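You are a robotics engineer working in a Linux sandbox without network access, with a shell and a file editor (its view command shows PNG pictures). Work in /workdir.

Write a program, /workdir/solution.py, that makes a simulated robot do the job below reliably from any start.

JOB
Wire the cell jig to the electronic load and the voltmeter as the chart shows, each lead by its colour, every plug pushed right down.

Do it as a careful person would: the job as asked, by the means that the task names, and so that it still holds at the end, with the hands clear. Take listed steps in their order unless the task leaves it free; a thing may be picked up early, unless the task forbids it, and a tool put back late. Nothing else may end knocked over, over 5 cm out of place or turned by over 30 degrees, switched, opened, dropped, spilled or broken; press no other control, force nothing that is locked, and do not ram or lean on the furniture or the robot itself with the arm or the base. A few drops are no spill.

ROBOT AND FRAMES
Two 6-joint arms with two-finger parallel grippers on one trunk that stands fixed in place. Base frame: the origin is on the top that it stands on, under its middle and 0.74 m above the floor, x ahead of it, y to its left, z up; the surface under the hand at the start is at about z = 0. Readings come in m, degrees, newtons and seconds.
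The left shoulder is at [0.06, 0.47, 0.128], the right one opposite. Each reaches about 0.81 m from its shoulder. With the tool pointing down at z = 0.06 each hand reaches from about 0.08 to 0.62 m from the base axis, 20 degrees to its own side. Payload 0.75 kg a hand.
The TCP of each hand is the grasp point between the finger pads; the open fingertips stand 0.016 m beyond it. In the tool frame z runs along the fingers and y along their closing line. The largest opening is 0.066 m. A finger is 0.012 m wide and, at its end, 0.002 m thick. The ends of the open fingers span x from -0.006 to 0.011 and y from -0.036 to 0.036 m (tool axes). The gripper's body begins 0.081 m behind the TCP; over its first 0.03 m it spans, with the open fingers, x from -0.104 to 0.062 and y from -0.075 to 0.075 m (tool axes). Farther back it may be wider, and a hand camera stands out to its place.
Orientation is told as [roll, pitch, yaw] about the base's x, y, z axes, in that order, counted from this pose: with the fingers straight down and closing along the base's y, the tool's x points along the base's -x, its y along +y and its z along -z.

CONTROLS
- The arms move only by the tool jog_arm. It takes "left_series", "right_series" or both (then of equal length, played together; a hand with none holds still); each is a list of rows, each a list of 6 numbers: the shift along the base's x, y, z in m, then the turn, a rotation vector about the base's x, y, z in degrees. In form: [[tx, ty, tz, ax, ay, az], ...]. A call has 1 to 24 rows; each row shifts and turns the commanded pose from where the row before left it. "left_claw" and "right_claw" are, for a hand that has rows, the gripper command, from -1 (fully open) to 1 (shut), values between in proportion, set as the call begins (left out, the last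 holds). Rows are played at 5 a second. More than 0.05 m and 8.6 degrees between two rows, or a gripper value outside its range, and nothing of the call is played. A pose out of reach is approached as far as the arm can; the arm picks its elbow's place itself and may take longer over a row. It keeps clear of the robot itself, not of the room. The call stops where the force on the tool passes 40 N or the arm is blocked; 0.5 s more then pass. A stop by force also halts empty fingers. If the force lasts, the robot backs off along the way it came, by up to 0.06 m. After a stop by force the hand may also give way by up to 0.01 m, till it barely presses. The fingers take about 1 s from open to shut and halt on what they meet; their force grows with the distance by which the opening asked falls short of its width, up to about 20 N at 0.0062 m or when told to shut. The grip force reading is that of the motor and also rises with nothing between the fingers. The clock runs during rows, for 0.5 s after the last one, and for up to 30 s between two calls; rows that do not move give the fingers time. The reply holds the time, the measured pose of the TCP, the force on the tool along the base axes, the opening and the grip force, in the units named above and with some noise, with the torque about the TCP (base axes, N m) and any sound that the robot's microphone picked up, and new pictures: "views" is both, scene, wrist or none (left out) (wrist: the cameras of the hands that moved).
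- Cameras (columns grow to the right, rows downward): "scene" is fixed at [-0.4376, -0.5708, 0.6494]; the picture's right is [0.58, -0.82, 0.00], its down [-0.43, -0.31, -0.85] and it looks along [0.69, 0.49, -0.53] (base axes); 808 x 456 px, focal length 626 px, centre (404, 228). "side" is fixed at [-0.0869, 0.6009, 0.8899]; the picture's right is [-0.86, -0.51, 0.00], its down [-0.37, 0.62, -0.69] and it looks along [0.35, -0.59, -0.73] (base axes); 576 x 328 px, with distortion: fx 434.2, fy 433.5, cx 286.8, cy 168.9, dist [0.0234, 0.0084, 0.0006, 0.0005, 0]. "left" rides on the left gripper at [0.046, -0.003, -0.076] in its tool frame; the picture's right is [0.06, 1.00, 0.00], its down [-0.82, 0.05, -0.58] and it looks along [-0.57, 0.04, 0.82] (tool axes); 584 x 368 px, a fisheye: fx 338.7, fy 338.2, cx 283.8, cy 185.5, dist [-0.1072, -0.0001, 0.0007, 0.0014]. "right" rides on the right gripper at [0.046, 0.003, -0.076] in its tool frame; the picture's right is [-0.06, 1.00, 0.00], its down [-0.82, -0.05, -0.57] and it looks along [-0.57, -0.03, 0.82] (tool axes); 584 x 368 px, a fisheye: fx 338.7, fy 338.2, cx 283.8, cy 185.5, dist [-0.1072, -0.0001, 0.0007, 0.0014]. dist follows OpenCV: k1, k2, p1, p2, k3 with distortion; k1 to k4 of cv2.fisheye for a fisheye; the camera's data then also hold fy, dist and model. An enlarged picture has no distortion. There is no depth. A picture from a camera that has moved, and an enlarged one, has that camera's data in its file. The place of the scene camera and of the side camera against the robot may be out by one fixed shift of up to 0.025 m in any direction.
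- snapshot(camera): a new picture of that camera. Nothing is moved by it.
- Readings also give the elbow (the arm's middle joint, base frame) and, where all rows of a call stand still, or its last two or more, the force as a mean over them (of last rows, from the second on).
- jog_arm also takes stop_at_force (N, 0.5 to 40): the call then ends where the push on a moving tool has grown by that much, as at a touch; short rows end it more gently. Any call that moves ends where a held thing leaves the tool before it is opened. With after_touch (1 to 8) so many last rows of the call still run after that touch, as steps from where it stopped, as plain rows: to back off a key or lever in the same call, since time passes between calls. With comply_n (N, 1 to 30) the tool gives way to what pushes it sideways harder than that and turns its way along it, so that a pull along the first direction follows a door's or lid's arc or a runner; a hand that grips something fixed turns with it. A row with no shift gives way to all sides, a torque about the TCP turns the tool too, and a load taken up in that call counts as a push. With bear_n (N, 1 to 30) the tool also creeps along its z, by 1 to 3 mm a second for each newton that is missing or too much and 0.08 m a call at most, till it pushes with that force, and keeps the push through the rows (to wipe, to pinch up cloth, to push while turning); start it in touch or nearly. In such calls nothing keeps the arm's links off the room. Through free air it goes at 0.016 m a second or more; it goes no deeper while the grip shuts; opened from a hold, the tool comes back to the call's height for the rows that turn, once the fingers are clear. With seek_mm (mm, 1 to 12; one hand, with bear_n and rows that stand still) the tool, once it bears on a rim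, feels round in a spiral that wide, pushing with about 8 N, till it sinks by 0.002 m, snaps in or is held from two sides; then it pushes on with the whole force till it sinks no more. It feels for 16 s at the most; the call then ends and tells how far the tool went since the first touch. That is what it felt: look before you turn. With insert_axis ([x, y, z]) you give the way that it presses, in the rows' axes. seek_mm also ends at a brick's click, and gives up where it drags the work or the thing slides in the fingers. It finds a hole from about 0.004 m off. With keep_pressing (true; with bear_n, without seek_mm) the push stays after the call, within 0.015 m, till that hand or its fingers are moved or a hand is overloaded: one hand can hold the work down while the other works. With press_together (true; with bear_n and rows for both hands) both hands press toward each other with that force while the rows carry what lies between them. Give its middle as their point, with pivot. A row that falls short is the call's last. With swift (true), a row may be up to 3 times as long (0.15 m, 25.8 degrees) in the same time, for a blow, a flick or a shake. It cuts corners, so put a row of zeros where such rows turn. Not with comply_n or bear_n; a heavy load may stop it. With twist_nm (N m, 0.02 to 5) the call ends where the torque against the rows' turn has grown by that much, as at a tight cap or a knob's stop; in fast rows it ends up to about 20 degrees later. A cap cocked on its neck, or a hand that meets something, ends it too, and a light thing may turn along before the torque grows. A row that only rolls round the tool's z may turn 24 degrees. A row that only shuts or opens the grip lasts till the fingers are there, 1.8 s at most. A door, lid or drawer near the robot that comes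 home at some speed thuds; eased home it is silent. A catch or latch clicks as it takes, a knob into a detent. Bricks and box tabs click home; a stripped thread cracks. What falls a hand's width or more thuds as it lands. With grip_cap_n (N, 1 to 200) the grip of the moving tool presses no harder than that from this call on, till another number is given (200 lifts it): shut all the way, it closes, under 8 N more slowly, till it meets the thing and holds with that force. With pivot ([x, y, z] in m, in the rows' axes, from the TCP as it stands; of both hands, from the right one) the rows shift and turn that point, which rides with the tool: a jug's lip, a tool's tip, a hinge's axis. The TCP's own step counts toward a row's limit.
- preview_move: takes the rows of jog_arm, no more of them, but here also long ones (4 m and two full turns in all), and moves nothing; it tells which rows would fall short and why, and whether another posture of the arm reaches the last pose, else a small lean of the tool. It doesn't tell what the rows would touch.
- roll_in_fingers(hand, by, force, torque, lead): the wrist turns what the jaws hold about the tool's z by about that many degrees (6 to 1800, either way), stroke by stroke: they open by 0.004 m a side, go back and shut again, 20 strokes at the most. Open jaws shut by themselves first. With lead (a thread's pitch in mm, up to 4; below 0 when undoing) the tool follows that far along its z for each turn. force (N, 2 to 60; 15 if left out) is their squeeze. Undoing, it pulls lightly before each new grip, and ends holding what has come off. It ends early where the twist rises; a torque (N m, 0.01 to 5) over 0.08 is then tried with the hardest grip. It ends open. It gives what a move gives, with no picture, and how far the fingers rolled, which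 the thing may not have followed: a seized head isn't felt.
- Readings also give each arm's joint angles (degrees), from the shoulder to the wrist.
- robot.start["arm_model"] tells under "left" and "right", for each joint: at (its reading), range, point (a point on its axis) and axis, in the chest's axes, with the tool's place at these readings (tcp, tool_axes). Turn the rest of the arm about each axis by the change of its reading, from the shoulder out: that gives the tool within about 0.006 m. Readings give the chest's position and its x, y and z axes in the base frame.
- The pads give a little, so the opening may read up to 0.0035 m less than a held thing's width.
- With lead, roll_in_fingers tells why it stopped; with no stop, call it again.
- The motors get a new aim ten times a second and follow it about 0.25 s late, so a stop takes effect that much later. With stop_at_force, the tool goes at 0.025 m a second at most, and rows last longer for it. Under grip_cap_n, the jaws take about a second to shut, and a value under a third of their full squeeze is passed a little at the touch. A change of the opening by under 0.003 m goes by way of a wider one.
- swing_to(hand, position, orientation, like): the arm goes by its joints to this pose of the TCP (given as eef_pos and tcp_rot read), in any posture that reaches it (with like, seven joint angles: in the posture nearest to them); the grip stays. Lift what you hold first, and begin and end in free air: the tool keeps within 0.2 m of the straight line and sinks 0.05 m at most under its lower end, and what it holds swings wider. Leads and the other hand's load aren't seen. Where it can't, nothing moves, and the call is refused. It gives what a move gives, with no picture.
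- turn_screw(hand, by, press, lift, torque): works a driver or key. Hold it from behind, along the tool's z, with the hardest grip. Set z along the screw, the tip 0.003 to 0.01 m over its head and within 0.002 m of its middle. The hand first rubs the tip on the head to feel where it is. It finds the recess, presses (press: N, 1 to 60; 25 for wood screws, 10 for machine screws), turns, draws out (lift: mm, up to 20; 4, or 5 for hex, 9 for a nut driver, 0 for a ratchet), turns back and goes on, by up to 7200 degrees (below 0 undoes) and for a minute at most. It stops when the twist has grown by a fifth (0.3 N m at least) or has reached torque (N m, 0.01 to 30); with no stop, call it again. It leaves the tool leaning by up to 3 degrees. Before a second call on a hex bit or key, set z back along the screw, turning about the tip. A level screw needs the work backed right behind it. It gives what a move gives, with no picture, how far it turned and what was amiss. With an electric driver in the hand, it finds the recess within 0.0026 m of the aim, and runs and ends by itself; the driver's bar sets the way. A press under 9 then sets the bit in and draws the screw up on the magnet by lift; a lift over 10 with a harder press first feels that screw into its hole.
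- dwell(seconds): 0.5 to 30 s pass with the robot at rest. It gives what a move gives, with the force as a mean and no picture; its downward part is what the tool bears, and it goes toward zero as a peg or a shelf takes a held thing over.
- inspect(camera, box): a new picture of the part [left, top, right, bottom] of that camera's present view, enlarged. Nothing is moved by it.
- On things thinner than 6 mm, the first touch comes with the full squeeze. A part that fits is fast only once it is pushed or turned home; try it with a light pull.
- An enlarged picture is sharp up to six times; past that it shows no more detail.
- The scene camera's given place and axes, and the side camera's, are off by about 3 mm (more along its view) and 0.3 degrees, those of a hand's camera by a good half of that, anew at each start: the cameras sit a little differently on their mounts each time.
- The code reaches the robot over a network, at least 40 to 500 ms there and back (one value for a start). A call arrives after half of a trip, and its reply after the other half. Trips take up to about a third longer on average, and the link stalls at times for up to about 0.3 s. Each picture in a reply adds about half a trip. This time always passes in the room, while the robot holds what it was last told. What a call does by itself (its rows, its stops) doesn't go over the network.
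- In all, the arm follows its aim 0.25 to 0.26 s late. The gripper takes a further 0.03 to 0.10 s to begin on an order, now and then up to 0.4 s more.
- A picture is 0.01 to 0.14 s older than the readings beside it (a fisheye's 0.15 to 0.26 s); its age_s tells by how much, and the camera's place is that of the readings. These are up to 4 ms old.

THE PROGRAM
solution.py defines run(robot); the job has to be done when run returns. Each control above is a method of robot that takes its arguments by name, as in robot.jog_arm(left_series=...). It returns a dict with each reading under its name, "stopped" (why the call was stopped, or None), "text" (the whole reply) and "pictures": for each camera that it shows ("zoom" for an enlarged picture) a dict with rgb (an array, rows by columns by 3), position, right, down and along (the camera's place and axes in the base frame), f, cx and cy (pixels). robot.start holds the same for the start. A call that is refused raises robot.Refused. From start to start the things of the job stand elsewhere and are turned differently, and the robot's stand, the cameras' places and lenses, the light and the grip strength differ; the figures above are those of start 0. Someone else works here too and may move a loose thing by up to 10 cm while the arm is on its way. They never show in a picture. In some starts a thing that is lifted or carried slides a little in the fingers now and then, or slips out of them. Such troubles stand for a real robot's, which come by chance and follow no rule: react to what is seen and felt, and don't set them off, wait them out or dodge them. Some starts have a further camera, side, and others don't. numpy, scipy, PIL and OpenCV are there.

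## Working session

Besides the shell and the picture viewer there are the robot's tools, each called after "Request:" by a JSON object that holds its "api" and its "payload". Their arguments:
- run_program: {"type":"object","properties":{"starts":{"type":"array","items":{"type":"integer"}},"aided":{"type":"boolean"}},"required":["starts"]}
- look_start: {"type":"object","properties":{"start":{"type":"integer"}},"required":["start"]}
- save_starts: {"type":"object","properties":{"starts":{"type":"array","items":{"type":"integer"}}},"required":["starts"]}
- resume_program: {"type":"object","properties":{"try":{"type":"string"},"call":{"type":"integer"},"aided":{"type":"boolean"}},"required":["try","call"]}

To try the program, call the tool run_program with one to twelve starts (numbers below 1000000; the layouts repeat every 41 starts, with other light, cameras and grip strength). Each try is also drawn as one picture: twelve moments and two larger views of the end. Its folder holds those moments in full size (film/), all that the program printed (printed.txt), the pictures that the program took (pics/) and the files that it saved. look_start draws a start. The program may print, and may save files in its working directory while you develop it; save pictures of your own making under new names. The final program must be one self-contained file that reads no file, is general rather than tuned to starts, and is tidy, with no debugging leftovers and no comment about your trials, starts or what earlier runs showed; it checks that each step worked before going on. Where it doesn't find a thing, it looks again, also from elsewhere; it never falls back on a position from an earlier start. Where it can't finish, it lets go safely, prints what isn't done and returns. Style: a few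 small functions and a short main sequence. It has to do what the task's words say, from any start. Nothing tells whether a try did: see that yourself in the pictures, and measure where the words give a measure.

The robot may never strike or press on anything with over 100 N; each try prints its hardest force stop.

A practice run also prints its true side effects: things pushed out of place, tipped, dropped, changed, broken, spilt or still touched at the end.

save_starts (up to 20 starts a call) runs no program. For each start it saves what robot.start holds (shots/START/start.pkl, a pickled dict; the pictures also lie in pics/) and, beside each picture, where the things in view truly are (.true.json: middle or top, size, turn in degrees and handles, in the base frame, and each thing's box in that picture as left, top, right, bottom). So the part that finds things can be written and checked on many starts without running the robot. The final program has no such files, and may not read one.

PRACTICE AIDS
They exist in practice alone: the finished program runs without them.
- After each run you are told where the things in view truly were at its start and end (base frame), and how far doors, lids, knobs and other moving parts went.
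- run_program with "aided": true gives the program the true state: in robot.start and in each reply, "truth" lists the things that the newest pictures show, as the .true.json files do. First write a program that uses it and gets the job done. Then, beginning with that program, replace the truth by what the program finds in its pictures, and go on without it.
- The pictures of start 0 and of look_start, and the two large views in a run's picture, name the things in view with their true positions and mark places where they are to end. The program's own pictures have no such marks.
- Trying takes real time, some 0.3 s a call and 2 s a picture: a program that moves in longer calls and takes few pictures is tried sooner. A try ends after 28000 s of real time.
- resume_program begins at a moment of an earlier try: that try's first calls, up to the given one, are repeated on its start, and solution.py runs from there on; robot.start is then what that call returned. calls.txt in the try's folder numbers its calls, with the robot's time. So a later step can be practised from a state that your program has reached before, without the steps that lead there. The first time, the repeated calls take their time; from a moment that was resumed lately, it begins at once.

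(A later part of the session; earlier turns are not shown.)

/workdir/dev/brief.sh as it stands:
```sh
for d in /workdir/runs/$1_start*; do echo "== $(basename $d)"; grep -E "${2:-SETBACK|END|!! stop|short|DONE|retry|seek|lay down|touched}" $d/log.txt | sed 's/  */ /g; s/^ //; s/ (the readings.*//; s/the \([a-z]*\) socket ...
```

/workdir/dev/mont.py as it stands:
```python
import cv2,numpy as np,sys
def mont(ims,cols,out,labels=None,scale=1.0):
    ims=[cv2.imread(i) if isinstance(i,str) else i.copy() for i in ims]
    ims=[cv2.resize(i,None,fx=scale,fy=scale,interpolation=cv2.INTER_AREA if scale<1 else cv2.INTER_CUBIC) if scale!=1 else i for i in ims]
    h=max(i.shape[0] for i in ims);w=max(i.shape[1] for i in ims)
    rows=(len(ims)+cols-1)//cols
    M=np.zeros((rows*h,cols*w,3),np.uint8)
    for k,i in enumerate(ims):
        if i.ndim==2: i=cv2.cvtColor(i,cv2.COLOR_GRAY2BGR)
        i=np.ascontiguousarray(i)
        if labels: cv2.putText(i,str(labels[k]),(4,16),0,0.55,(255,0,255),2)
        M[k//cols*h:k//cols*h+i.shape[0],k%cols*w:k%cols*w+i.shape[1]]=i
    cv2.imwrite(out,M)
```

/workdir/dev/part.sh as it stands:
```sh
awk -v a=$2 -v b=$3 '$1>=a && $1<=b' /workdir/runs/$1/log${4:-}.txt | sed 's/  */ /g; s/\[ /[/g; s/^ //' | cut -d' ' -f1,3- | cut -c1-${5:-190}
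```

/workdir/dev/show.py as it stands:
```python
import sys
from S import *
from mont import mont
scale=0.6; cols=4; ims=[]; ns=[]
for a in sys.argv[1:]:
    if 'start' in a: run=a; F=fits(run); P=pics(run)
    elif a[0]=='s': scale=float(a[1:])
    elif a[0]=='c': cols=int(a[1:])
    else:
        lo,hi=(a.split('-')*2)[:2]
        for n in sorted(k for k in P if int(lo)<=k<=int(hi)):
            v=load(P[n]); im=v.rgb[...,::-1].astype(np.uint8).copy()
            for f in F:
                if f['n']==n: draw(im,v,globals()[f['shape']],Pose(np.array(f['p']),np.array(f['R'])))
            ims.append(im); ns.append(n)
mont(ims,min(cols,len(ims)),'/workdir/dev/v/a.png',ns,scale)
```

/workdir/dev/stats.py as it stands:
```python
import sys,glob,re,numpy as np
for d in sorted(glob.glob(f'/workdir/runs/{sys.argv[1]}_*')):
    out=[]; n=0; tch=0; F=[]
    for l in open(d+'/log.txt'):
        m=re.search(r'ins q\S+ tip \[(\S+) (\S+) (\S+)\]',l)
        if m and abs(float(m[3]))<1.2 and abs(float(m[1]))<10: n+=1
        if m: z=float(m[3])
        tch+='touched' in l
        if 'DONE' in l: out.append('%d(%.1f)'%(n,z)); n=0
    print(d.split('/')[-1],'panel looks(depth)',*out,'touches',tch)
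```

Request:
{"api": "run_program", "payload": {"starts": [41,43,9,11,55,15,23,26,27,31,38,39], "aided": true}}

```text
start 41: the program ran to its end; ended at 575 s after 422 calls; force stops 0; side effects: none; picture: runs/016_start41/film.png
truly, at the start (base frame, m): red test lead middle [0.198, -0.003, 0.004]; red banana plug middle [0.243, 0.216, 0.007], turned -69.0 degrees; red banana plug middle [0.14, -0.218, 0.007], turned 117.0 degrees; black test lead middle [0.235, -0.12, 0.003]; black banana plug middle [0.235, 0.103, 0.007], turned -178.0 degrees; black banana plug middle [0.235, -0.343, 0.007], turned -119.0 degrees; yellow test lead middle [0.126, -0.009, 0.003]; yellow banana plug middle [0.166, 0.211, 0.007], turned -108.0 degrees; yellow banana plug middle [0.085, -0.229, 0.007], turned -109.0 degrees; blue test lead middle [0.178, -0.166, 0.003]; blue banana plug middle [0.194, 0.043, 0.007], turned 154.0 degrees; blue banana plug middle [0.166, -0.379, 0.007], turned 152.0 degrees; red clock module middle [0.345, 0.413, 0.016], turned 90.0 degrees; monitor board leaflet middle [0.516, 0.605, 0.133], turned -90.0 degrees; blue relay middle [0.283, 0.413, 0.024], turned -90.0 degrees; cell sensing card middle [0.345, 0.333, 0.026], turned 90.0 degrees
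truly, at the end (base frame, m): red test lead middle [0.295, -0.029, 0.072]; red banana plug middle [0.289, 0.093, 0.058], turned -177.0 degrees; red banana plug middle [0.298, -0.063, 0.048], turned -25.0 degrees; black test lead middle [0.34, -0.074, 0.143]; black banana plug middle [0.292, 0.043, 0.058], turned -177.0 degrees; black banana plug middle [0.301, -0.195, 0.046], turned -11.0 degrees; yellow test lead middle [0.28, -0.241, 0.076]; yellow banana plug middle [0.299, -0.107, 0.047], turned 173.0 degrees; yellow banana plug middle [0.3, -0.365, 0.052], turned -113.0 degrees; blue test lead middle [0.288, -0.196, 0.06]; blue banana plug middle [0.3, -0.151, 0.046], turned 167.0 degrees; blue banana plug middle [0.3, -0.315, 0.052], turned -26.0 degrees; cell sensing card middle [0.283, 0.333, 0.026], turned -90.0 degrees; green terminal plug middle [0.225, 0.333, 0.019], turned -90.0 degrees; yellow blade fuse middle [0.225, 0.413, 0.018], turned -90.0 degrees; silver knob middle [0.16, 0.373, 0.014], turned 90.0 degrees

start 43: the program ran to its end; ended at 498 s after 423 calls; force stops 0; side effects: none; picture: runs/016_start43/film.png
truly, at the start (base frame, m): red test lead middle [0.212, -0.176, 0.003]; red banana plug middle [0.215, 0.047, 0.007], turned -98.0 degrees; red banana plug middle [0.21, -0.4, 0.007], turned -99.0 degrees; black test lead middle [0.285, -0.12, 0.003]; black banana plug middle [0.285, 0.104, 0.007], turned -104.0 degrees; black banana plug middle [0.285, -0.343, 0.007], turned -105.0 degrees; yellow test lead middle [0.132, -0.089, 0.003]; yellow banana plug middle [0.167, 0.132, 0.007], turned -106.0 degrees; yellow banana plug middle [0.098, -0.31, 0.007], turned -107.0 degrees; blue test lead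 middle [0.243, -0.168, 0.003]; blue banana plug middle [0.246, 0.055, 0.007], turned -98.0 degrees; blue banana plug middle [0.24, -0.392, 0.007], turned -99.0 degrees; blue relay middle [0.333, 0.413, 0.024], turned -90.0 degrees; red clock module middle [0.395, 0.413, 0.016], turned 90.0 degrees; cell sensing card middle [0.395, 0.333, 0.026], turned 90.0 degrees; monitor board leaflet middle [0.566, 0.605, 0.133], turned -90.0 degrees
truly, at the end (base frame, m): red test lead middle [0.391, 0.006, 0.143]; red banana plug middle [0.348, 0.12, 0.058], turned -180.0 degrees; red banana plug middle [0.35, -0.06, 0.046], turned -21.0 degrees; black test lead middle [0.386, -0.053, 0.142]; black banana plug middle [0.35, 0.07, 0.058], turned 176.0 degrees; black banana plug middle [0.351, -0.192, 0.046], turned -1.0 degrees; yellow test lead middle [0.347, -0.249, 0.095]; yellow banana plug middle [0.351, -0.104, 0.046], turned 162.0 degrees; yellow banana plug middle [0.338, -0.341, 0.052], turned -21.0 degrees; blue test lead middle [0.375, -0.228, 0.163]; blue banana plug middle [0.351, -0.148, 0.046], turned 152.0 degrees; blue banana plug middle [0.348, -0.292, 0.052], turned -11.0 degrees; green terminal plug middle [0.275, 0.333, 0.019], turned -90.0 degrees; silver knob middle [0.21, 0.373, 0.014], turned 90.0 degrees; cell sensing card middle [0.333, 0.333, 0.026], turned -90.0 degrees; yellow blade fuse middle [0.275, 0.413, 0.018], turned -90.0 degrees

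start 9: the program ran to its end; ended at 618 s after 463 calls; force stops 5, the hardest at 52 N; side effects: none; picture: runs/016_start9/film.png
truly, at the start (base frame, m): red test lead middle [0.166, 0.096, 0.003]; red banana plug middle [0.167, 0.32, 0.007], turned -98.0 degrees; red banana plug middle [0.165, -0.127, 0.007], turned -99.0 degrees; black test lead middle [0.234, 0.02, 0.003]; black banana plug middle [0.253, 0.242, 0.007], turned -126.0 degrees; black banana plug middle [0.232, -0.203, 0.007], turned -103.0 degrees; yellow test lead middle [0.106, 0.03, 0.003]; yellow banana plug middle [0.115, 0.253, 0.007], turned -99.0 degrees; yellow banana plug middle [0.098, -0.194, 0.007], turned -101.0 degrees; blue test lead middle [0.215, 0.137, 0.003]; blue banana plug middle [0.234, 0.36, 0.007], turned -106.0 degrees; blue banana plug middle [0.197, -0.086, 0.007], turned -105.0 degrees; bench voltmeter middle [0.34, -0.167, 0.02], turned -96.0 degrees; electronic load middle [0.33, 0.242, 0.023], turned -93.0 degrees; cell test jig middle [0.342, 0.025, 0.029], turned -90.0 degrees; wiring chart middle [0.532, 0.053, 0.133], turned -90.0 degrees
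truly, at the end (base frame, m): red test lead middle [0.36, 0.173, 0.116]; red banana plug middle [0.29, 0.269, 0.058], turned -170.0 degrees; red banana plug middle [0.298, 0.09, 0.05], turned 0.0 degrees; black test lead middle [0.306, 0.099, 0.074]; black banana plug middle [0.287, 0.219, 0.058], turned -170.0 degrees; black banana plug middle [0.3, -0.042, 0.046], turned 2.0 degrees; yellow test lead middle [0.29, -0.074, 0.069]; yellow banana plug middle [0.299, 0.046, 0.046], turned 180.0 degrees; yellow banana plug middle [0.296, -0.188, 0.052], turned -4.0 degrees; blue test lead middle [0.281, -0.043, 0.059]; blue banana plug middle [0.3, 0.002, 0.046], turned 169.0 degrees; blue banana plug middle [0.301, -0.138, 0.052], turned -5.0 degrees; electronic load middle [0.33, 0.242, 0.023], turned -93.0 degrees; cell sensing card middle [0.283, 0.483, 0.026], turned -90.0 degrees; green terminal plug middle [0.225, 0.483, 0.019], turned -90.0 degrees; cell sensing card middle [0.345, 0.483, 0.026], turned 90.0 degrees

start 11: the program ran to its end; ended at 440 s after 370 calls; force stops 0; side effects: none; picture: runs/016_start11/film.png
truly, at the start (base frame, m): red test lead middle [0.22, -0.089, 0.004]; red banana plug middle [0.255, 0.132, 0.007], turned -122.0 degrees; red banana plug middle [0.175, -0.307, 0.007], turned -55.0 degrees; black test lead middle [0.332, -0.118, 0.003]; black banana plug middle [0.331, 0.105, 0.007], turned -97.0 degrees; black banana plug middle [0.334, -0.342, 0.007], turned -98.0 degrees; yellow test lead middle [0.216, -0.143, 0.003]; yellow banana plug middle [0.203, 0.064, 0.007], turned 157.0 degrees; yellow banana plug middle [0.239, -0.355, 0.007], turned 163.0 degrees; blue test lead middle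 [0.292, -0.169, 0.003]; blue banana plug middle [0.297, 0.054, 0.007], turned -99.0 degrees; blue banana plug middle [0.287, -0.393, 0.007], turned -100.0 degrees; blue relay middle [0.383, 0.413, 0.024], turned -90.0 degrees; bench voltmeter middle [0.431, -0.32, 0.02], turned -80.0 degrees; red clock module middle [0.445, 0.413, 0.016], turned 90.0 degrees; yellow blade fuse middle [0.325, 0.413, 0.018], turned -90.0 degrees
truly, at the end (base frame, m): red test lead middle [0.394, -0.046, 0.089]; red banana plug middle [0.385, 0.087, 0.058], turned 180.0 degrees; red banana plug middle [0.4, -0.059, 0.046], turned -4.0 degrees; black test lead middle [0.438, -0.075, 0.145]; black banana plug middle [0.388, 0.037, 0.058], turned -179.0 degrees; black banana plug middle [0.4, -0.191, 0.046], turned 2.0 degrees; yellow test lead middle [0.374, -0.216, 0.054]; yellow banana plug middle [0.4, -0.103, 0.046], turned 165.0 degrees; yellow banana plug middle [0.394, -0.352, 0.052], turned 58.0 degrees; blue test lead middle [0.439, -0.234, 0.148]; blue banana plug middle [0.4, -0.147, 0.046], turned 177.0 degrees; blue banana plug middle [0.385, -0.303, 0.052], turned -8.0 degrees; silver knob middle [0.26, 0.373, 0.014], turned 90.0 degrees; green terminal plug middle [0.325, 0.333, 0.019], turned -90.0 degrees; yellow blade fuse middle [0.325, 0.413, 0.018], turned -90.0 degrees; cell sensing card middle [0.383, 0.333, 0.026], turned -90.0 degrees

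start 55: the program ran to its end; ended at 702 s after 461 calls; force stops 0; side effects: none; picture: runs/016_start55/film.png
truly, at the start (base frame, m): red test lead middle [0.151, 0.145, 0.003]; red banana plug middle [0.154, 0.368, 0.007], turned -98.0 degrees; red banana plug middle [0.149, -0.079, 0.007], turned -99.0 degrees; black test lead middle [0.242, 0.194, 0.003]; black banana plug middle [0.233, 0.417, 0.007], turned -95.0 degrees; black banana plug middle [0.25, -0.029, 0.007], turned -96.0 degrees; yellow test lead middle [0.073, 0.07, 0.003]; yellow banana plug middle [0.101, 0.292, 0.007], turned -105.0 degrees; yellow banana plug middle [0.045, -0.152, 0.007], turned -106.0 degrees; blue test lead middle [0.204, 0.152, 0.003]; blue banana plug middle [0.2, 0.375, 0.007], turned -96.0 degrees; blue banana plug middle [0.208, -0.072, 0.007], turned -97.0 degrees; bench voltmeter middle [0.334, -0.143, 0.02], turned -99.0 degrees; cell test jig middle [0.342, 0.075, 0.029], turned -90.0 degrees; electronic load middle [0.343, 0.274, 0.023], turned -92.0 degrees; wiring chart middle [0.531, 0.094, 0.133], turned -91.0 degrees
truly, at the end (base frame, m): red test lead middle [0.346, 0.194, 0.141]; red banana plug middle [0.302, 0.301, 0.058], turned -176.0 degrees; red banana plug middle [0.3, 0.141, 0.046], turned 17.0 degrees; black test lead middle [0.34, 0.136, 0.145]; black banana plug middle [0.3, 0.251, 0.058], turned -175.0 degrees; black banana plug middle [0.3, 0.009, 0.046], turned -8.0 degrees; yellow test lead middle [0.32, -0.042, 0.145]; yellow banana plug middle [0.3, 0.097, 0.046], turned -180.0 degrees; yellow banana plug middle [0.289, -0.161, 0.052], turned 3.0 degrees; blue test lead middle [0.309, -0.003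, 0.085]; blue banana plug middle [0.3, 0.053, 0.046], turned 175.0 degrees; blue banana plug middle [0.297, -0.112, 0.052], turned 3.0 degrees; electronic load middle [0.343, 0.274, 0.023], turned -92.0 degrees; cell sensing card middle [0.283, 0.533, 0.026], turned -90.0 degrees; green terminal plug middle [0.225, 0.533, 0.019], turned -90.0 degrees; bench voltmeter middle [0.334, -0.143, 0.02], turned -99.0 degrees

start 15: the program ran to its end; ended at 510 s after 406 calls; force stops 0; side effects: none; picture: runs/016_start15/film.png
truly, at the start (base frame, m): red test lead middle [0.135, 0.137, 0.003]; red banana plug middle [0.123, 0.36, 0.007], turned -89.0 degrees; red banana plug middle [0.134, -0.087, 0.007], turned -104.0 degrees; black test lead middle [0.244, 0.097, 0.003]; black banana plug middle [0.236, 0.32, 0.007], turned -95.0 degrees; black banana plug middle [0.252, -0.127, 0.007], turned -96.0 degrees; yellow test lead middle [0.078, 0.059, 0.003]; yellow banana plug middle [0.067, 0.282, 0.007], turned -94.0 degrees; yellow banana plug middle [0.089, -0.165, 0.007], turned -95.0 degrees; blue test lead middle [0.164, 0.043, 0.003]; blue banana plug middle [0.175, 0.266, 0.007], turned -100.0 degrees; blue banana plug middle [0.152, -0.18, 0.007], turned -100.0 degrees; electronic load middle [0.329, 0.275, 0.023], turned -93.0 degrees; cell test jig middle [0.342, 0.075, 0.029], turned -90.0 degrees; wiring chart middle [0.524, 0.075, 0.133], turned -90.0 degrees; bench voltmeter middle [0.343, -0.129, 0.02], turned -92.0 degrees
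truly, at the end (base frame, m): red test lead middle [0.258, 0.24, 0.063]; red banana plug middle [0.109, 0.35, 0.007], turned -70.0 degrees; red banana plug middle [0.3, 0.141, 0.046], turned 17.0 degrees; black test lead middle [0.336, 0.135, 0.14]; black banana plug middle [0.287, 0.252, 0.058], turned 179.0 degrees; black banana plug middle [0.3, 0.009, 0.046], turned -7.0 degrees; yellow test lead middle [0.337, -0.009, 0.132]; yellow banana plug middle [0.3, 0.097, 0.046], turned -91.0 degrees; yellow banana plug middle [0.3, -0.153, 0.052], turned -1.0 degrees; blue test lead middle [0.365, -0.027, 0.115]; blue banana plug middle [0.3, 0.053, 0.046], turned 154.0 degrees; blue banana plug middle [0.302, -0.103, 0.052], turned -2.0 degrees; electronic load middle [0.329, 0.275, 0.023], turned -93.0 degrees; cell sensing card middle [0.283, 0.533, 0.026], turned -90.0 degrees; green terminal plug middle [0.225, 0.533, 0.019], turned -90.0 degrees; cell sensing card middle [0.345, 0.533, 0.026], turned 90.0 degrees
Not done: the red socket of the load has no plug.

start 23: the program ran to its end; ended at 509 s after 437 calls; force stops 0; side effects: none; picture: runs/016_start23/film.png
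truly, at the start (base frame, m): red test lead middle [0.252, -0.006, 0.003]; red banana plug middle [0.262, 0.216, 0.007], turned 158.0 degrees; red banana plug middle [0.254, -0.227, 0.007], turned 22.0 degrees; black test lead middle [0.33, -0.188, 0.003]; black banana plug middle [0.329, 0.036, 0.007], turned -97.0 degrees; black banana plug middle [0.331, -0.411, 0.007], turned -98.0 degrees; yellow test lead middle [0.216, -0.196, 0.003]; yellow banana plug middle [0.203, 0.027, 0.007], turned -94.0 degrees; yellow banana plug middle [0.23, -0.419, 0.007], turned -95.0 degrees; blue test lead middle [0.286, -0.11, 0.003]; blue banana plug middle [0.293, 0.113, 0.007], turned -99.0 degrees; blue banana plug middle [0.277, -0.333, 0.007], turned -87.0 degrees; electronic load middle [0.434, 0.083, 0.023], turned -93.0 degrees; cell test jig middle [0.442, -0.125, 0.029], turned -90.0 degrees; bench voltmeter middle [0.431, -0.342, 0.02], turned -82.0 degrees; wiring chart middle [0.628, -0.096, 0.133], turned -89.0 degrees
truly, at the end (base frame, m): red test lead middle [0.432, 0.021, 0.16]; red banana plug middle [0.394, 0.111, 0.058], turned 174.0 degrees; red banana plug middle [0.4, -0.059, 0.046], turned -21.0 degrees; black test lead middle [0.425, -0.065, 0.148]; black banana plug middle [0.391, 0.061, 0.058], turned -177.0 degrees; black banana plug middle [0.4, -0.191, 0.046], turned 0.0 degrees; yellow test lead middle [0.403, -0.245, 0.148]; yellow banana plug middle [0.4, -0.103, 0.046], turned 156.0 degrees; yellow banana plug middle [0.392, -0.373, 0.052], turned 55.0 degrees; blue test lead middle [0.421, -0.245, 0.159]; blue banana plug middle [0.4, -0.147, 0.046], turned 150.0 degrees; blue banana plug middle [0.385, -0.324, 0.052], turned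 -10.0 degrees; silver knob middle [0.26, 0.373, 0.014], turned 90.0 degrees; green terminal plug middle [0.325, 0.333, 0.019], turned -90.0 degrees; yellow blade fuse middle [0.325, 0.413, 0.018], turned -90.0 degrees; cell sensing card middle [0.383, 0.333, 0.026], turned -90.0 degrees

start 26: the program ran to its end; ended at 442 s after 362 calls; force stops 0; side effects: none; picture: runs/016_start26/film.png
truly, at the start (base frame, m): red test lead middle [0.308, 0.015, 0.003]; red banana plug middle [0.345, 0.234, 0.007], turned -86.0 degrees; red banana plug middle [0.257, -0.2, 0.007], turned -2.0 degrees; black test lead middle [0.334, -0.07, 0.003]; black banana plug middle [0.327, 0.153, 0.007], turned 81.0 degrees; black banana plug middle [0.335, -0.294, 0.007], turned -94.0 degrees; yellow test lead middle [0.201, -0.107, 0.003]; yellow banana plug middle [0.151, 0.111, 0.007], turned -85.0 degrees; yellow banana plug middle [0.251, -0.325, 0.007], turned -86.0 degrees; blue test lead middle [0.296, 0.023, 0.004]; blue banana plug middle [0.291, 0.243, 0.007], turned 160.0 degrees; blue banana plug middle [0.295, -0.198, 0.007], turned -51.0 degrees; electronic load middle [0.441, 0.153, 0.023], turned -92.0 degrees; cell test jig middle [0.442, -0.075, 0.029], turned -90.0 degrees; wiring chart middle [0.627, -0.003, 0.133], turned -91.0 degrees; bench voltmeter middle [0.435, -0.264, 0.02], turned -93.0 degrees
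truly, at the end (base frame, m): red test lead middle [0.45, 0.061, 0.132]; red banana plug middle [0.4, 0.179, 0.058], turned -179.0 degrees; red banana plug middle [0.401, -0.01, 0.046], turned -14.0 degrees; black test lead middle [0.44, 0.001, 0.134]; black banana plug middle [0.399, 0.129, 0.058], turned -179.0 degrees; black banana plug middle [0.401, -0.142, 0.046], turned 3.0 degrees; yellow test lead middle [0.389, -0.161, 0.075]; yellow banana plug middle [0.401, -0.054, 0.046], turned 166.0 degrees; yellow banana plug middle [0.392, -0.286, 0.052], turned -1.0 degrees; blue test lead middle [0.389, -0.132, 0.056]; blue banana plug middle [0.401, -0.098, 0.046], turned -106.0 degrees; blue banana plug middle [0.395, -0.237, 0.052], turned 3.0 degrees; silver knob middle [0.26, 0.423, 0.014], turned 90.0 degrees; green terminal plug middle [0.325, 0.383, 0.019], turned -90.0 degrees; cell sensing card middle [0.383, 0.383, 0.026], turned -90.0 degrees; yellow blade fuse middle [0.325, 0.463, 0.018], turned -90.0 degrees

start 27: the program ran to its end; ended at 471 s after 372 calls; force stops 0; side effects: none; picture: runs/016_start27/film.png
truly, at the start (base frame, m): red test lead middle [0.173, -0.048, 0.003]; red banana plug middle [0.198, 0.174, 0.007], turned -102.0 degrees; red banana plug middle [0.148, -0.271, 0.007], turned -103.0 degrees; black test lead middle [0.232, -0.09, 0.003]; black banana plug middle [0.237, 0.134, 0.007], turned -99.0 degrees; black banana plug middle [0.229, -0.313, 0.007], turned -97.0 degrees; yellow test lead middle [0.099, -0.058, 0.003]; yellow banana plug middle [0.158, 0.157, 0.007], turned -113.0 degrees; yellow banana plug middle [0.04, -0.274, 0.007], turned -114.0 degrees; blue test lead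 middle [0.192, -0.183, 0.003]; blue banana plug middle [0.198, 0.041, 0.007], turned -95.0 degrees; blue banana plug middle [0.197, -0.406, 0.007], turned -93.0 degrees; monitor board leaflet middle [0.517, 0.605, 0.133], turned -90.0 degrees; red clock module middle [0.345, 0.413, 0.016], turned 90.0 degrees; bench voltmeter middle [0.329, -0.329, 0.02], turned -87.0 degrees; blue relay middle [0.283, 0.413, 0.024], turned -90.0 degrees
truly, at the end (base frame, m): red test lead middle [0.357, 0.003, 0.115]; red banana plug middle [0.296, 0.113, 0.058], turned 178.0 degrees; red banana plug middle [0.3, -0.059, 0.046], turned -24.0 degrees; black test lead middle [0.349, -0.053, 0.119]; black banana plug middle [0.292, 0.063, 0.058], turned -177.0 degrees; black banana plug middle [0.3, -0.191, 0.046], turned -4.0 degrees; yellow test lead middle [0.33, -0.231, 0.141]; yellow banana plug middle [0.3, -0.103, 0.046], turned 163.0 degrees; yellow banana plug middle [0.289, -0.355, 0.052], turned 82.0 degrees; blue test lead middle [0.286, -0.205, 0.065]; blue banana plug middle [0.3, -0.147, 0.046], turned 160.0 degrees; blue banana plug middle [0.286, -0.305, 0.052], turned -14.0 degrees; cell sensing card middle [0.283, 0.333, 0.026], turned -90.0 degrees; green terminal plug middle [0.225, 0.333, 0.019], turned -90.0 degrees; yellow blade fuse middle [0.225, 0.413, 0.018], turned -90.0 degrees; silver knob middle [0.16, 0.373, 0.014], turned 90.0 degrees

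start 31: the program ran to its end; ended at 431 s after 337 calls; force stops 0; side effects: none; picture: runs/016_start31/film.png
truly, at the start (base frame, m): red test lead middle [0.205, -0.082, 0.003]; red banana plug middle [0.199, 0.142, 0.007], turned -96.0 degrees; red banana plug middle [0.212, -0.305, 0.007], turned -97.0 degrees; black test lead middle [0.284, -0.008, 0.003]; black banana plug middle [0.288, 0.216, 0.007], turned -98.0 degrees; black banana plug middle [0.281, -0.231, 0.007], turned -99.0 degrees; yellow test lead middle [0.124, -0.139, 0.003]; yellow banana plug middle [0.106, 0.084, 0.007], turned -93.0 degrees; yellow banana plug middle [0.142, -0.361, 0.007], turned -94.0 degrees; blue test lead middle [0.244, -0.092, 0.003]; blue banana plug middle [0.236, 0.131, 0.007], turned -95.0 degrees; blue banana plug middle [0.253, -0.316, 0.007], turned -96.0 degrees; electronic load middle [0.383, 0.117, 0.023], turned -85.0 degrees; cell test jig middle [0.392, -0.075, 0.029], turned -90.0 degrees; bench voltmeter middle [0.388, -0.253, 0.02], turned -86.0 degrees; wiring chart middle [0.574, -0.075, 0.133], turned -90.0 degrees
truly, at the end (base frame, m): red test lead middle [0.356, 0.048, 0.06]; red banana plug middle [0.339, 0.138, 0.058], turned 179.0 degrees; red banana plug middle [0.35, -0.009, 0.046], turned -22.0 degrees; black test lead middle [0.397, -0.022, 0.136]; black banana plug middle [0.344, 0.089, 0.058], turned 180.0 degrees; black banana plug middle [0.35, -0.141, 0.046], turned -1.0 degrees; yellow test lead middle [0.384, -0.15, 0.143]; yellow banana plug middle [0.35, -0.053, 0.046], turned -112.0 degrees; yellow banana plug middle [0.348, -0.28, 0.052], turned -2.0 degrees; blue test lead middle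 [0.331, -0.138, 0.057]; blue banana plug middle [0.35, -0.097, 0.046], turned 170.0 degrees; blue banana plug middle [0.345, -0.23, 0.052], turned 0.0 degrees; green terminal plug middle [0.275, 0.383, 0.019], turned -90.0 degrees; cell sensing card middle [0.333, 0.383, 0.026], turned -90.0 degrees; silver knob middle [0.21, 0.423, 0.014], turned 90.0 degrees; yellow blade fuse middle [0.275, 0.463, 0.018], turned -90.0 degrees

start 38: the program ran to its end; ended at 527 s after 410 calls; force stops 0; side effects: none; picture: runs/016_start38/film.png
truly, at the start (base frame, m): red test lead middle [0.193, -0.051, 0.003]; red banana plug middle [0.166, 0.17, 0.007], turned -81.0 degrees; red banana plug middle [0.23, -0.272, 0.007], turned -135.0 degrees; black test lead middle [0.283, -0.142, 0.003]; black banana plug middle [0.284, 0.082, 0.007], turned -98.0 degrees; black banana plug middle [0.282, -0.365, 0.007], turned -99.0 degrees; yellow test lead middle [0.165, -0.05, 0.004]; yellow banana plug middle [0.218, 0.165, 0.007], turned -9.0 degrees; yellow banana plug middle [0.142, -0.269, 0.007], turned 175.0 degrees; blue test lead middle [0.216, -0.198, 0.003]; blue banana plug middle [0.236, 0.025, 0.007], turned -119.0 degrees; blue banana plug middle [0.197, -0.42, 0.007], turned -127.0 degrees; electronic load middle [0.38, 0.096, 0.023], turned -92.0 degrees; cell test jig middle [0.392, -0.125, 0.029], turned -90.0 degrees; wiring chart middle [0.576, -0.132, 0.133], turned -90.0 degrees; bench voltmeter middle [0.377, -0.344, 0.02], turned -86.0 degrees
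truly, at the end (base frame, m): red test lead middle [0.386, 0.008, 0.143]; red banana plug middle [0.339, 0.122, 0.058], turned 174.0 degrees; red banana plug middle [0.349, -0.058, 0.046], turned -22.0 degrees; black test lead middle [0.38, -0.051, 0.141]; black banana plug middle [0.337, 0.072, 0.058], turned 179.0 degrees; black banana plug middle [0.349, -0.19, 0.046], turned -7.0 degrees; yellow test lead middle [0.381, -0.239, 0.131]; yellow banana plug middle [0.349, -0.102, 0.049], turned 154.0 degrees; yellow banana plug middle [0.337, -0.372, 0.052], turned 64.0 degrees; blue test lead middle [0.316, -0.192, 0.059]; blue banana plug middle [0.349, -0.146, 0.046], turned 157.0 degrees; blue banana plug middle [0.334, -0.322, 0.052], turned -14.0 degrees; green terminal plug middle [0.275, 0.333, 0.019], turned -90.0 degrees; silver knob middle [0.21, 0.373, 0.014], turned 90.0 degrees; cell sensing card middle [0.333, 0.333, 0.026], turned -90.0 degrees; yellow blade fuse middle [0.275, 0.413, 0.018], turned -90.0 degrees

start 39: the program ran to its end; ended at 463 s after 383 calls; force stops 1, the hardest at 45 N; side effects: none; picture: runs/016_start39/film.png
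truly, at the start (base frame, m): red test lead middle [0.299, 0.059, 0.003]; red banana plug middle [0.346, 0.276, 0.007], turned 110.0 degrees; red banana plug middle [0.247, -0.156, 0.007], turned 82.0 degrees; black test lead middle [0.335, -0.07, 0.003]; black banana plug middle [0.335, 0.153, 0.007], turned -171.0 degrees; black banana plug middle [0.335, -0.293, 0.007], turned -105.0 degrees; yellow test lead middle [0.194, -0.124, 0.003]; yellow banana plug middle [0.223, 0.098, 0.007], turned -105.0 degrees; yellow banana plug middle [0.166, -0.345, 0.007], turned -106.0 degrees; blue test lead middle [0.292, -0.052, 0.004]; blue banana plug middle [0.285, 0.167, 0.007], turned -62.0 degrees; blue banana plug middle [0.298, -0.272, 0.007], turned 178.0 degrees; cell test jig middle [0.442, -0.075, 0.029], turned -90.0 degrees; electronic load middle [0.434, 0.13, 0.023], turned -94.0 degrees; bench voltmeter middle [0.423, -0.296, 0.02], turned -89.0 degrees; wiring chart middle [0.624, -0.075, 0.133], turned -90.0 degrees
truly, at the end (base frame, m): red test lead middle [0.39, 0.068, 0.057]; red banana plug middle [0.394, 0.158, 0.058], turned 172.0 degrees; red banana plug middle [0.4, -0.009, 0.046], turned -18.0 degrees; black test lead middle [0.434, -0.028, 0.141]; black banana plug middle [0.391, 0.108, 0.058], turned 175.0 degrees; black banana plug middle [0.4, -0.141, 0.046], turned -1.0 degrees; yellow test lead middle [0.407, -0.199, 0.145]; yellow banana plug middle [0.4, -0.053, 0.046], turned 162.0 degrees; yellow banana plug middle [0.382, -0.322, 0.052], turned -7.0 degrees; blue test lead middle [0.418, -0.193, 0.158]; blue banana plug middle [0.4, -0.097, 0.046], turned 162.0 degrees; blue banana plug middle [0.381, -0.272, 0.052], turned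 -6.0 degrees; silver knob middle [0.26, 0.423, 0.014], turned 90.0 degrees; green terminal plug middle [0.325, 0.383, 0.019], turned -90.0 degrees; cell sensing card middle [0.383, 0.383, 0.026], turned -90.0 degrees; yellow blade fuse middle [0.325, 0.463, 0.018], turned -90.0 degrees
```

```bash
cd /workdir; sh dev/brief.sh 016 'SETBACK|!! stop|retry|seek|False' 110 | uniq -f1 -c | sed 's/^ *1 //; s/^ *//'; python dev/stats.py 016 | cut -c5- | sed 's/ panel looks(depth)//'; grep -c "out of reach" runs/016*/log.txt | grep -v :0
```

```text
== 016_start11
== 016_start15
8 263 SETBACK the left arm did not get where it was sent
== 016_start23
115 pushed [24.8] [-5.1 -5.8 12.4] False
117 retry: regrip
126 pushed [23.7] [-4.5 -8.9 9.3] False
128 retry: regrip
137 pushed [23.7] [-6.6 -7.9 9.2] False
139 retry: regrip
== 016_start26
== 016_start27
== 016_start31
== 016_start38
261 pushed [24.9] [-8.8 11. 21.8] False
263 retry: regrip
272 pushed [23.8] [-6.9 9.2 15.7] False
== 016_start39
67 mv r 6 [342.5 -219.8 51.1] trail [12.5 4.7 63.9] F [-0.6 0.5 1.1] w 27.9 q [ 54 27 94 -24 85 -31] !! the fo
69 SETBACK the right arm did not get where it was sent
== 016_start41
266 mv r 3 [266.3 -521.6 177.0] trail [-2.2 0.5 -4.0] F [ 1.2 -2.5 -0.8] w 0.0 q [ -53 -9 130 43 101 -136] !! 
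266 retry: the right arm did not get where it was sent
268 SETBACK the plug did not go home in yellow voltmeter
289 SETBACK lost sight of the yellow plug
== 016_start43
261 pushed [23.3] [-3.9 5.3 13.7] False
263 retry: regrip
== 016_start55
44 SETBACK the fingers did not get round the black plug
323 SETBACK the fingers did not get round the red plug
== 016_start9
68 mv l 3 [253.0 223.7 60.7] trail [1.2 7.3 30.0] F [-0.4 -4.2 3.9] w 27.8 q [-72 14 116 34 77 15] !! the forc
70 SETBACK the left arm did not get where it was sent
79 mv l 3 [250.8 221.8 60.8] trail [1.4 2.7 23.7] F [-3. 1.8 3.5] w 30.2 q [-74 11 119 36 73 19] !! the force 
81 SETBACK the left arm did not get where it was sent
90 mv l 3 [254.8 226.0 63.1] trail [6.7 6.1 27.3] F [-0.4 0. -1.4] w 30.8 q [-71 12 116 32 76 28] !! the force
92 SETBACK the left arm did not get where it was sent
101 mv l 3 [257.9 229.5 61.5] trail [7.9 10.7 24.1] F [ 0.9 -7.7 3.3] w 27.5 q [-70 11 118 33 73 17] !! the fo
103 SETBACK the left arm did not get where it was sent
112 mv l 3 [256.8 237.0 61.5] trail [6.8 7.9 25.7] F [-1.5 0.2 4.8] w 27.5 q [-62 -1 128 22 54 23] !! the forc
114 SETBACK the left arm did not get where it was sent
137 SETBACK the blue plug has to be laid down and gripped anew
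267 pushed [23.7] [-7. -3.6 20.9] False
269 retry: regrip
278 pushed [23.6] [-4.8 -2.8 12.8] False
start11 2(-17.2) 5(-17.2) 3(-16.9) 1(-17.1) 4(-17.3) 3(-17.1) 2(-17.2) 1(-17.0) touches 0
start15 4(-17.2) 1(-17.3) 6(-17.2) 3(-17.1) 0(-17.1) 2(-17.2) 1(-17.3) touches 1
start23 3(-17.2) 1(-17.0) 7(-17.2) 3(-17.2) 3(-17.4) 1(-17.1) 2(-17.2) 3(-17.4) touches 1
start26 1(-17.1) 1(-17.2) 3(-17.1) 1(-17.2) 1(-17.1) 3(-17.0) 1(-17.0) 3(-17.2) touches 4
start27 1(-17.3) 0(-17.1) 0(-17.1) 0(-17.1) 5(-17.1) 1(-16.9) 3(-16.9) 1(-17.2) touches 3
start31 0(-17.1) 1(-17.1) 1(-17.3) 3(-17.1) 1(-17.4) 0(-16.9) 0(-16.9) 3(-17.2) touches 1
start38 5(-17.3) 0(-17.3) 0(-17.0) 3(-17.2) 2(-13.8) 1(-17.2) 5(-17.3) 0(-17.4) touches 2
start39 1(-17.3) 2(-17.0) 2(-17.2) 3(-17.1) 3(-17.0) 3(-17.1) 3(-17.3) 2(-17.2) touches 4
start41 4(-17.2) 2(-7.0) 1(-17.4) 0(-17.3) 0(-17.2) 2(-17.0) 0(-17.4) 5(-15.9) touches 2
start43 2(-17.1) 3(-17.3) 4(-17.1) 3(-17.1) 2(-13.9) 2(-17.1) 6(-17.0) 3(-17.5) touches 6
start55 4(-17.4) 2(-17.2) 3(-17.2) 3(-17.2) 0(-17.1) 2(-16.5) 0(-17.1) 3(-17.1) touches 19
start9 1(-17.1) 3(-17.2) 1(-17.1) 0(-13.2) 2(-17.3) 6(-17.0) 1(-17.0) 0(-17.3) touches 0
runs/016_start15/log.txt:14
runs/016_start27/log.txt:1
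runs/016_start41/log.txt:1
```

```bash
cd /workdir/dev && g() { sh part.sh $1 $2 $3 2 ${4:-150} | grep -v track | sed 's/ q \[[^]]*\]//'; }; g 016_start38 254 276; python show.py 016_start38 254 262 263 274 016_start9 269 280 016_start23 117 128 016_start43 263 s0.4 c5
```

```text
254 mv l 3 [350.5 -92.3 61.9] trail [-3.0 3.7 7.0] F [-4.6 4.8 8.3] w 12.7
255 mv l 3 [350.9 -92.8 61.6] trail [-2.7 3.0 10.7] F [-4.7 5.6 10. ] w 12.7
256 mv l 3 [351.6 -93.1 60.2] trail [-2.0 2.6 13.3] F [-3.9 6.2 11.6] w 12.7
257 mv l 3 [352.2 -93.4 59.4] trail [-1.5 2.1 16.5] F [-4.7 3.4 11. ] w 13.0
258 mv l 3 [352.8 -93.5 59.1] trail [-1.0 1.9 20.2] F [-5.3 6. 14.4] w 13.0
259 mv l 3 [353.6 -93.9 58.5] trail [-0.2 1.3 23.6] F [-5.9 8.9 16. ] w 13.0
260 mv l 3 [354.0 -94.0 58.1] trail [0.1 1.1 27.2] F [-6.4 8.2 19. ] w 13.0
261 mv l 3 [354.7 -94.6 57.8] trail [0.7 0.4 30.9] F [-8.8 11. 21.8] w 13.0
261 pushed [24.9] [-8.8 11. 21.8] False
262 mv l 5 [354.1 -93.4 57.3] trail [0.6 2.6 2.5] F [1.8 1. 1.3] w 12.7
263 ins q0.65 tip [3.7 0.1 -13.8] tilt [0.4 0.3] held q0.32 tip[1.0 2.1 -2.9] ypr[0 -0.8 0.0] F [1.8 1. 1.3] TRUE [0.352, -0.104, 0.049] tilt 4
263 retry: regrip
264 mv l 1 [352.1 -92.3 55.4] trail [-1.4 3.7 0.6] F [-0.7 3.4 1.7] w 27.8
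265 mv l 3 [349.5 -87.8 49.1] trail [-1.4 3.7 -5.9] F [2.2 -13.3 0.1] w 27.8
266 mv l 1 [346.0 -89.7 49.2] trail [-4.9 1.8 -5.8] F [2.5 -9.4 -0.3] w 12.7
267 mv l 3 [346.0 -89.6 49.2] trail [-4.9 1.7 -1.8] F [3.3 -14.6 0.7] w 12.7
268 mv l 3 [345.9 -89.5 49.1] trail [-5.1 1.7 2.1] F [0.5 -11. 1.2] w 12.7
269 mv l 3 [345.9 -89.5 49.1] trail [-5.2 1.5 6.1] F [0.6 -6.4 4.3] w 12.7
270 mv l 3 [345.9 -89.4 49.0] trail [-5.3 1.5 10.0] F [-2.8 -2.6 9.2] w 12.7
271 mv l 3 [346.0 -89.6 49.0] trail [-5.2 1.2 14.0] F [-4.3 2.6 11.6] w 12.7
272 mv l 3 [346.4 -90.0 49.0] trail [-4.9 0.6 18.0] F [-6.9 9.2 15.7] w 12.7
272 pushed [23.8] [-6.9 9.2 15.7] False
273 mv l 5 [346.0 -88.8 49.3] trail [-4.8 2.8 -8.5] F [4.3 -8.7 -5.7] w 12.7
274 DONE the yellow socket of the jig
275 mv l 1 [346.2 -88.5 49.4] trail [-4.6 3.1 -8.4] F [-0.8 4.1 -0.4] w 27.8
276 mv l 4 [329.8 -76.9 71.4] trail [-1.6 4.0 -11.3] F [5.8 -14.7 -4.6] w 27.8
```

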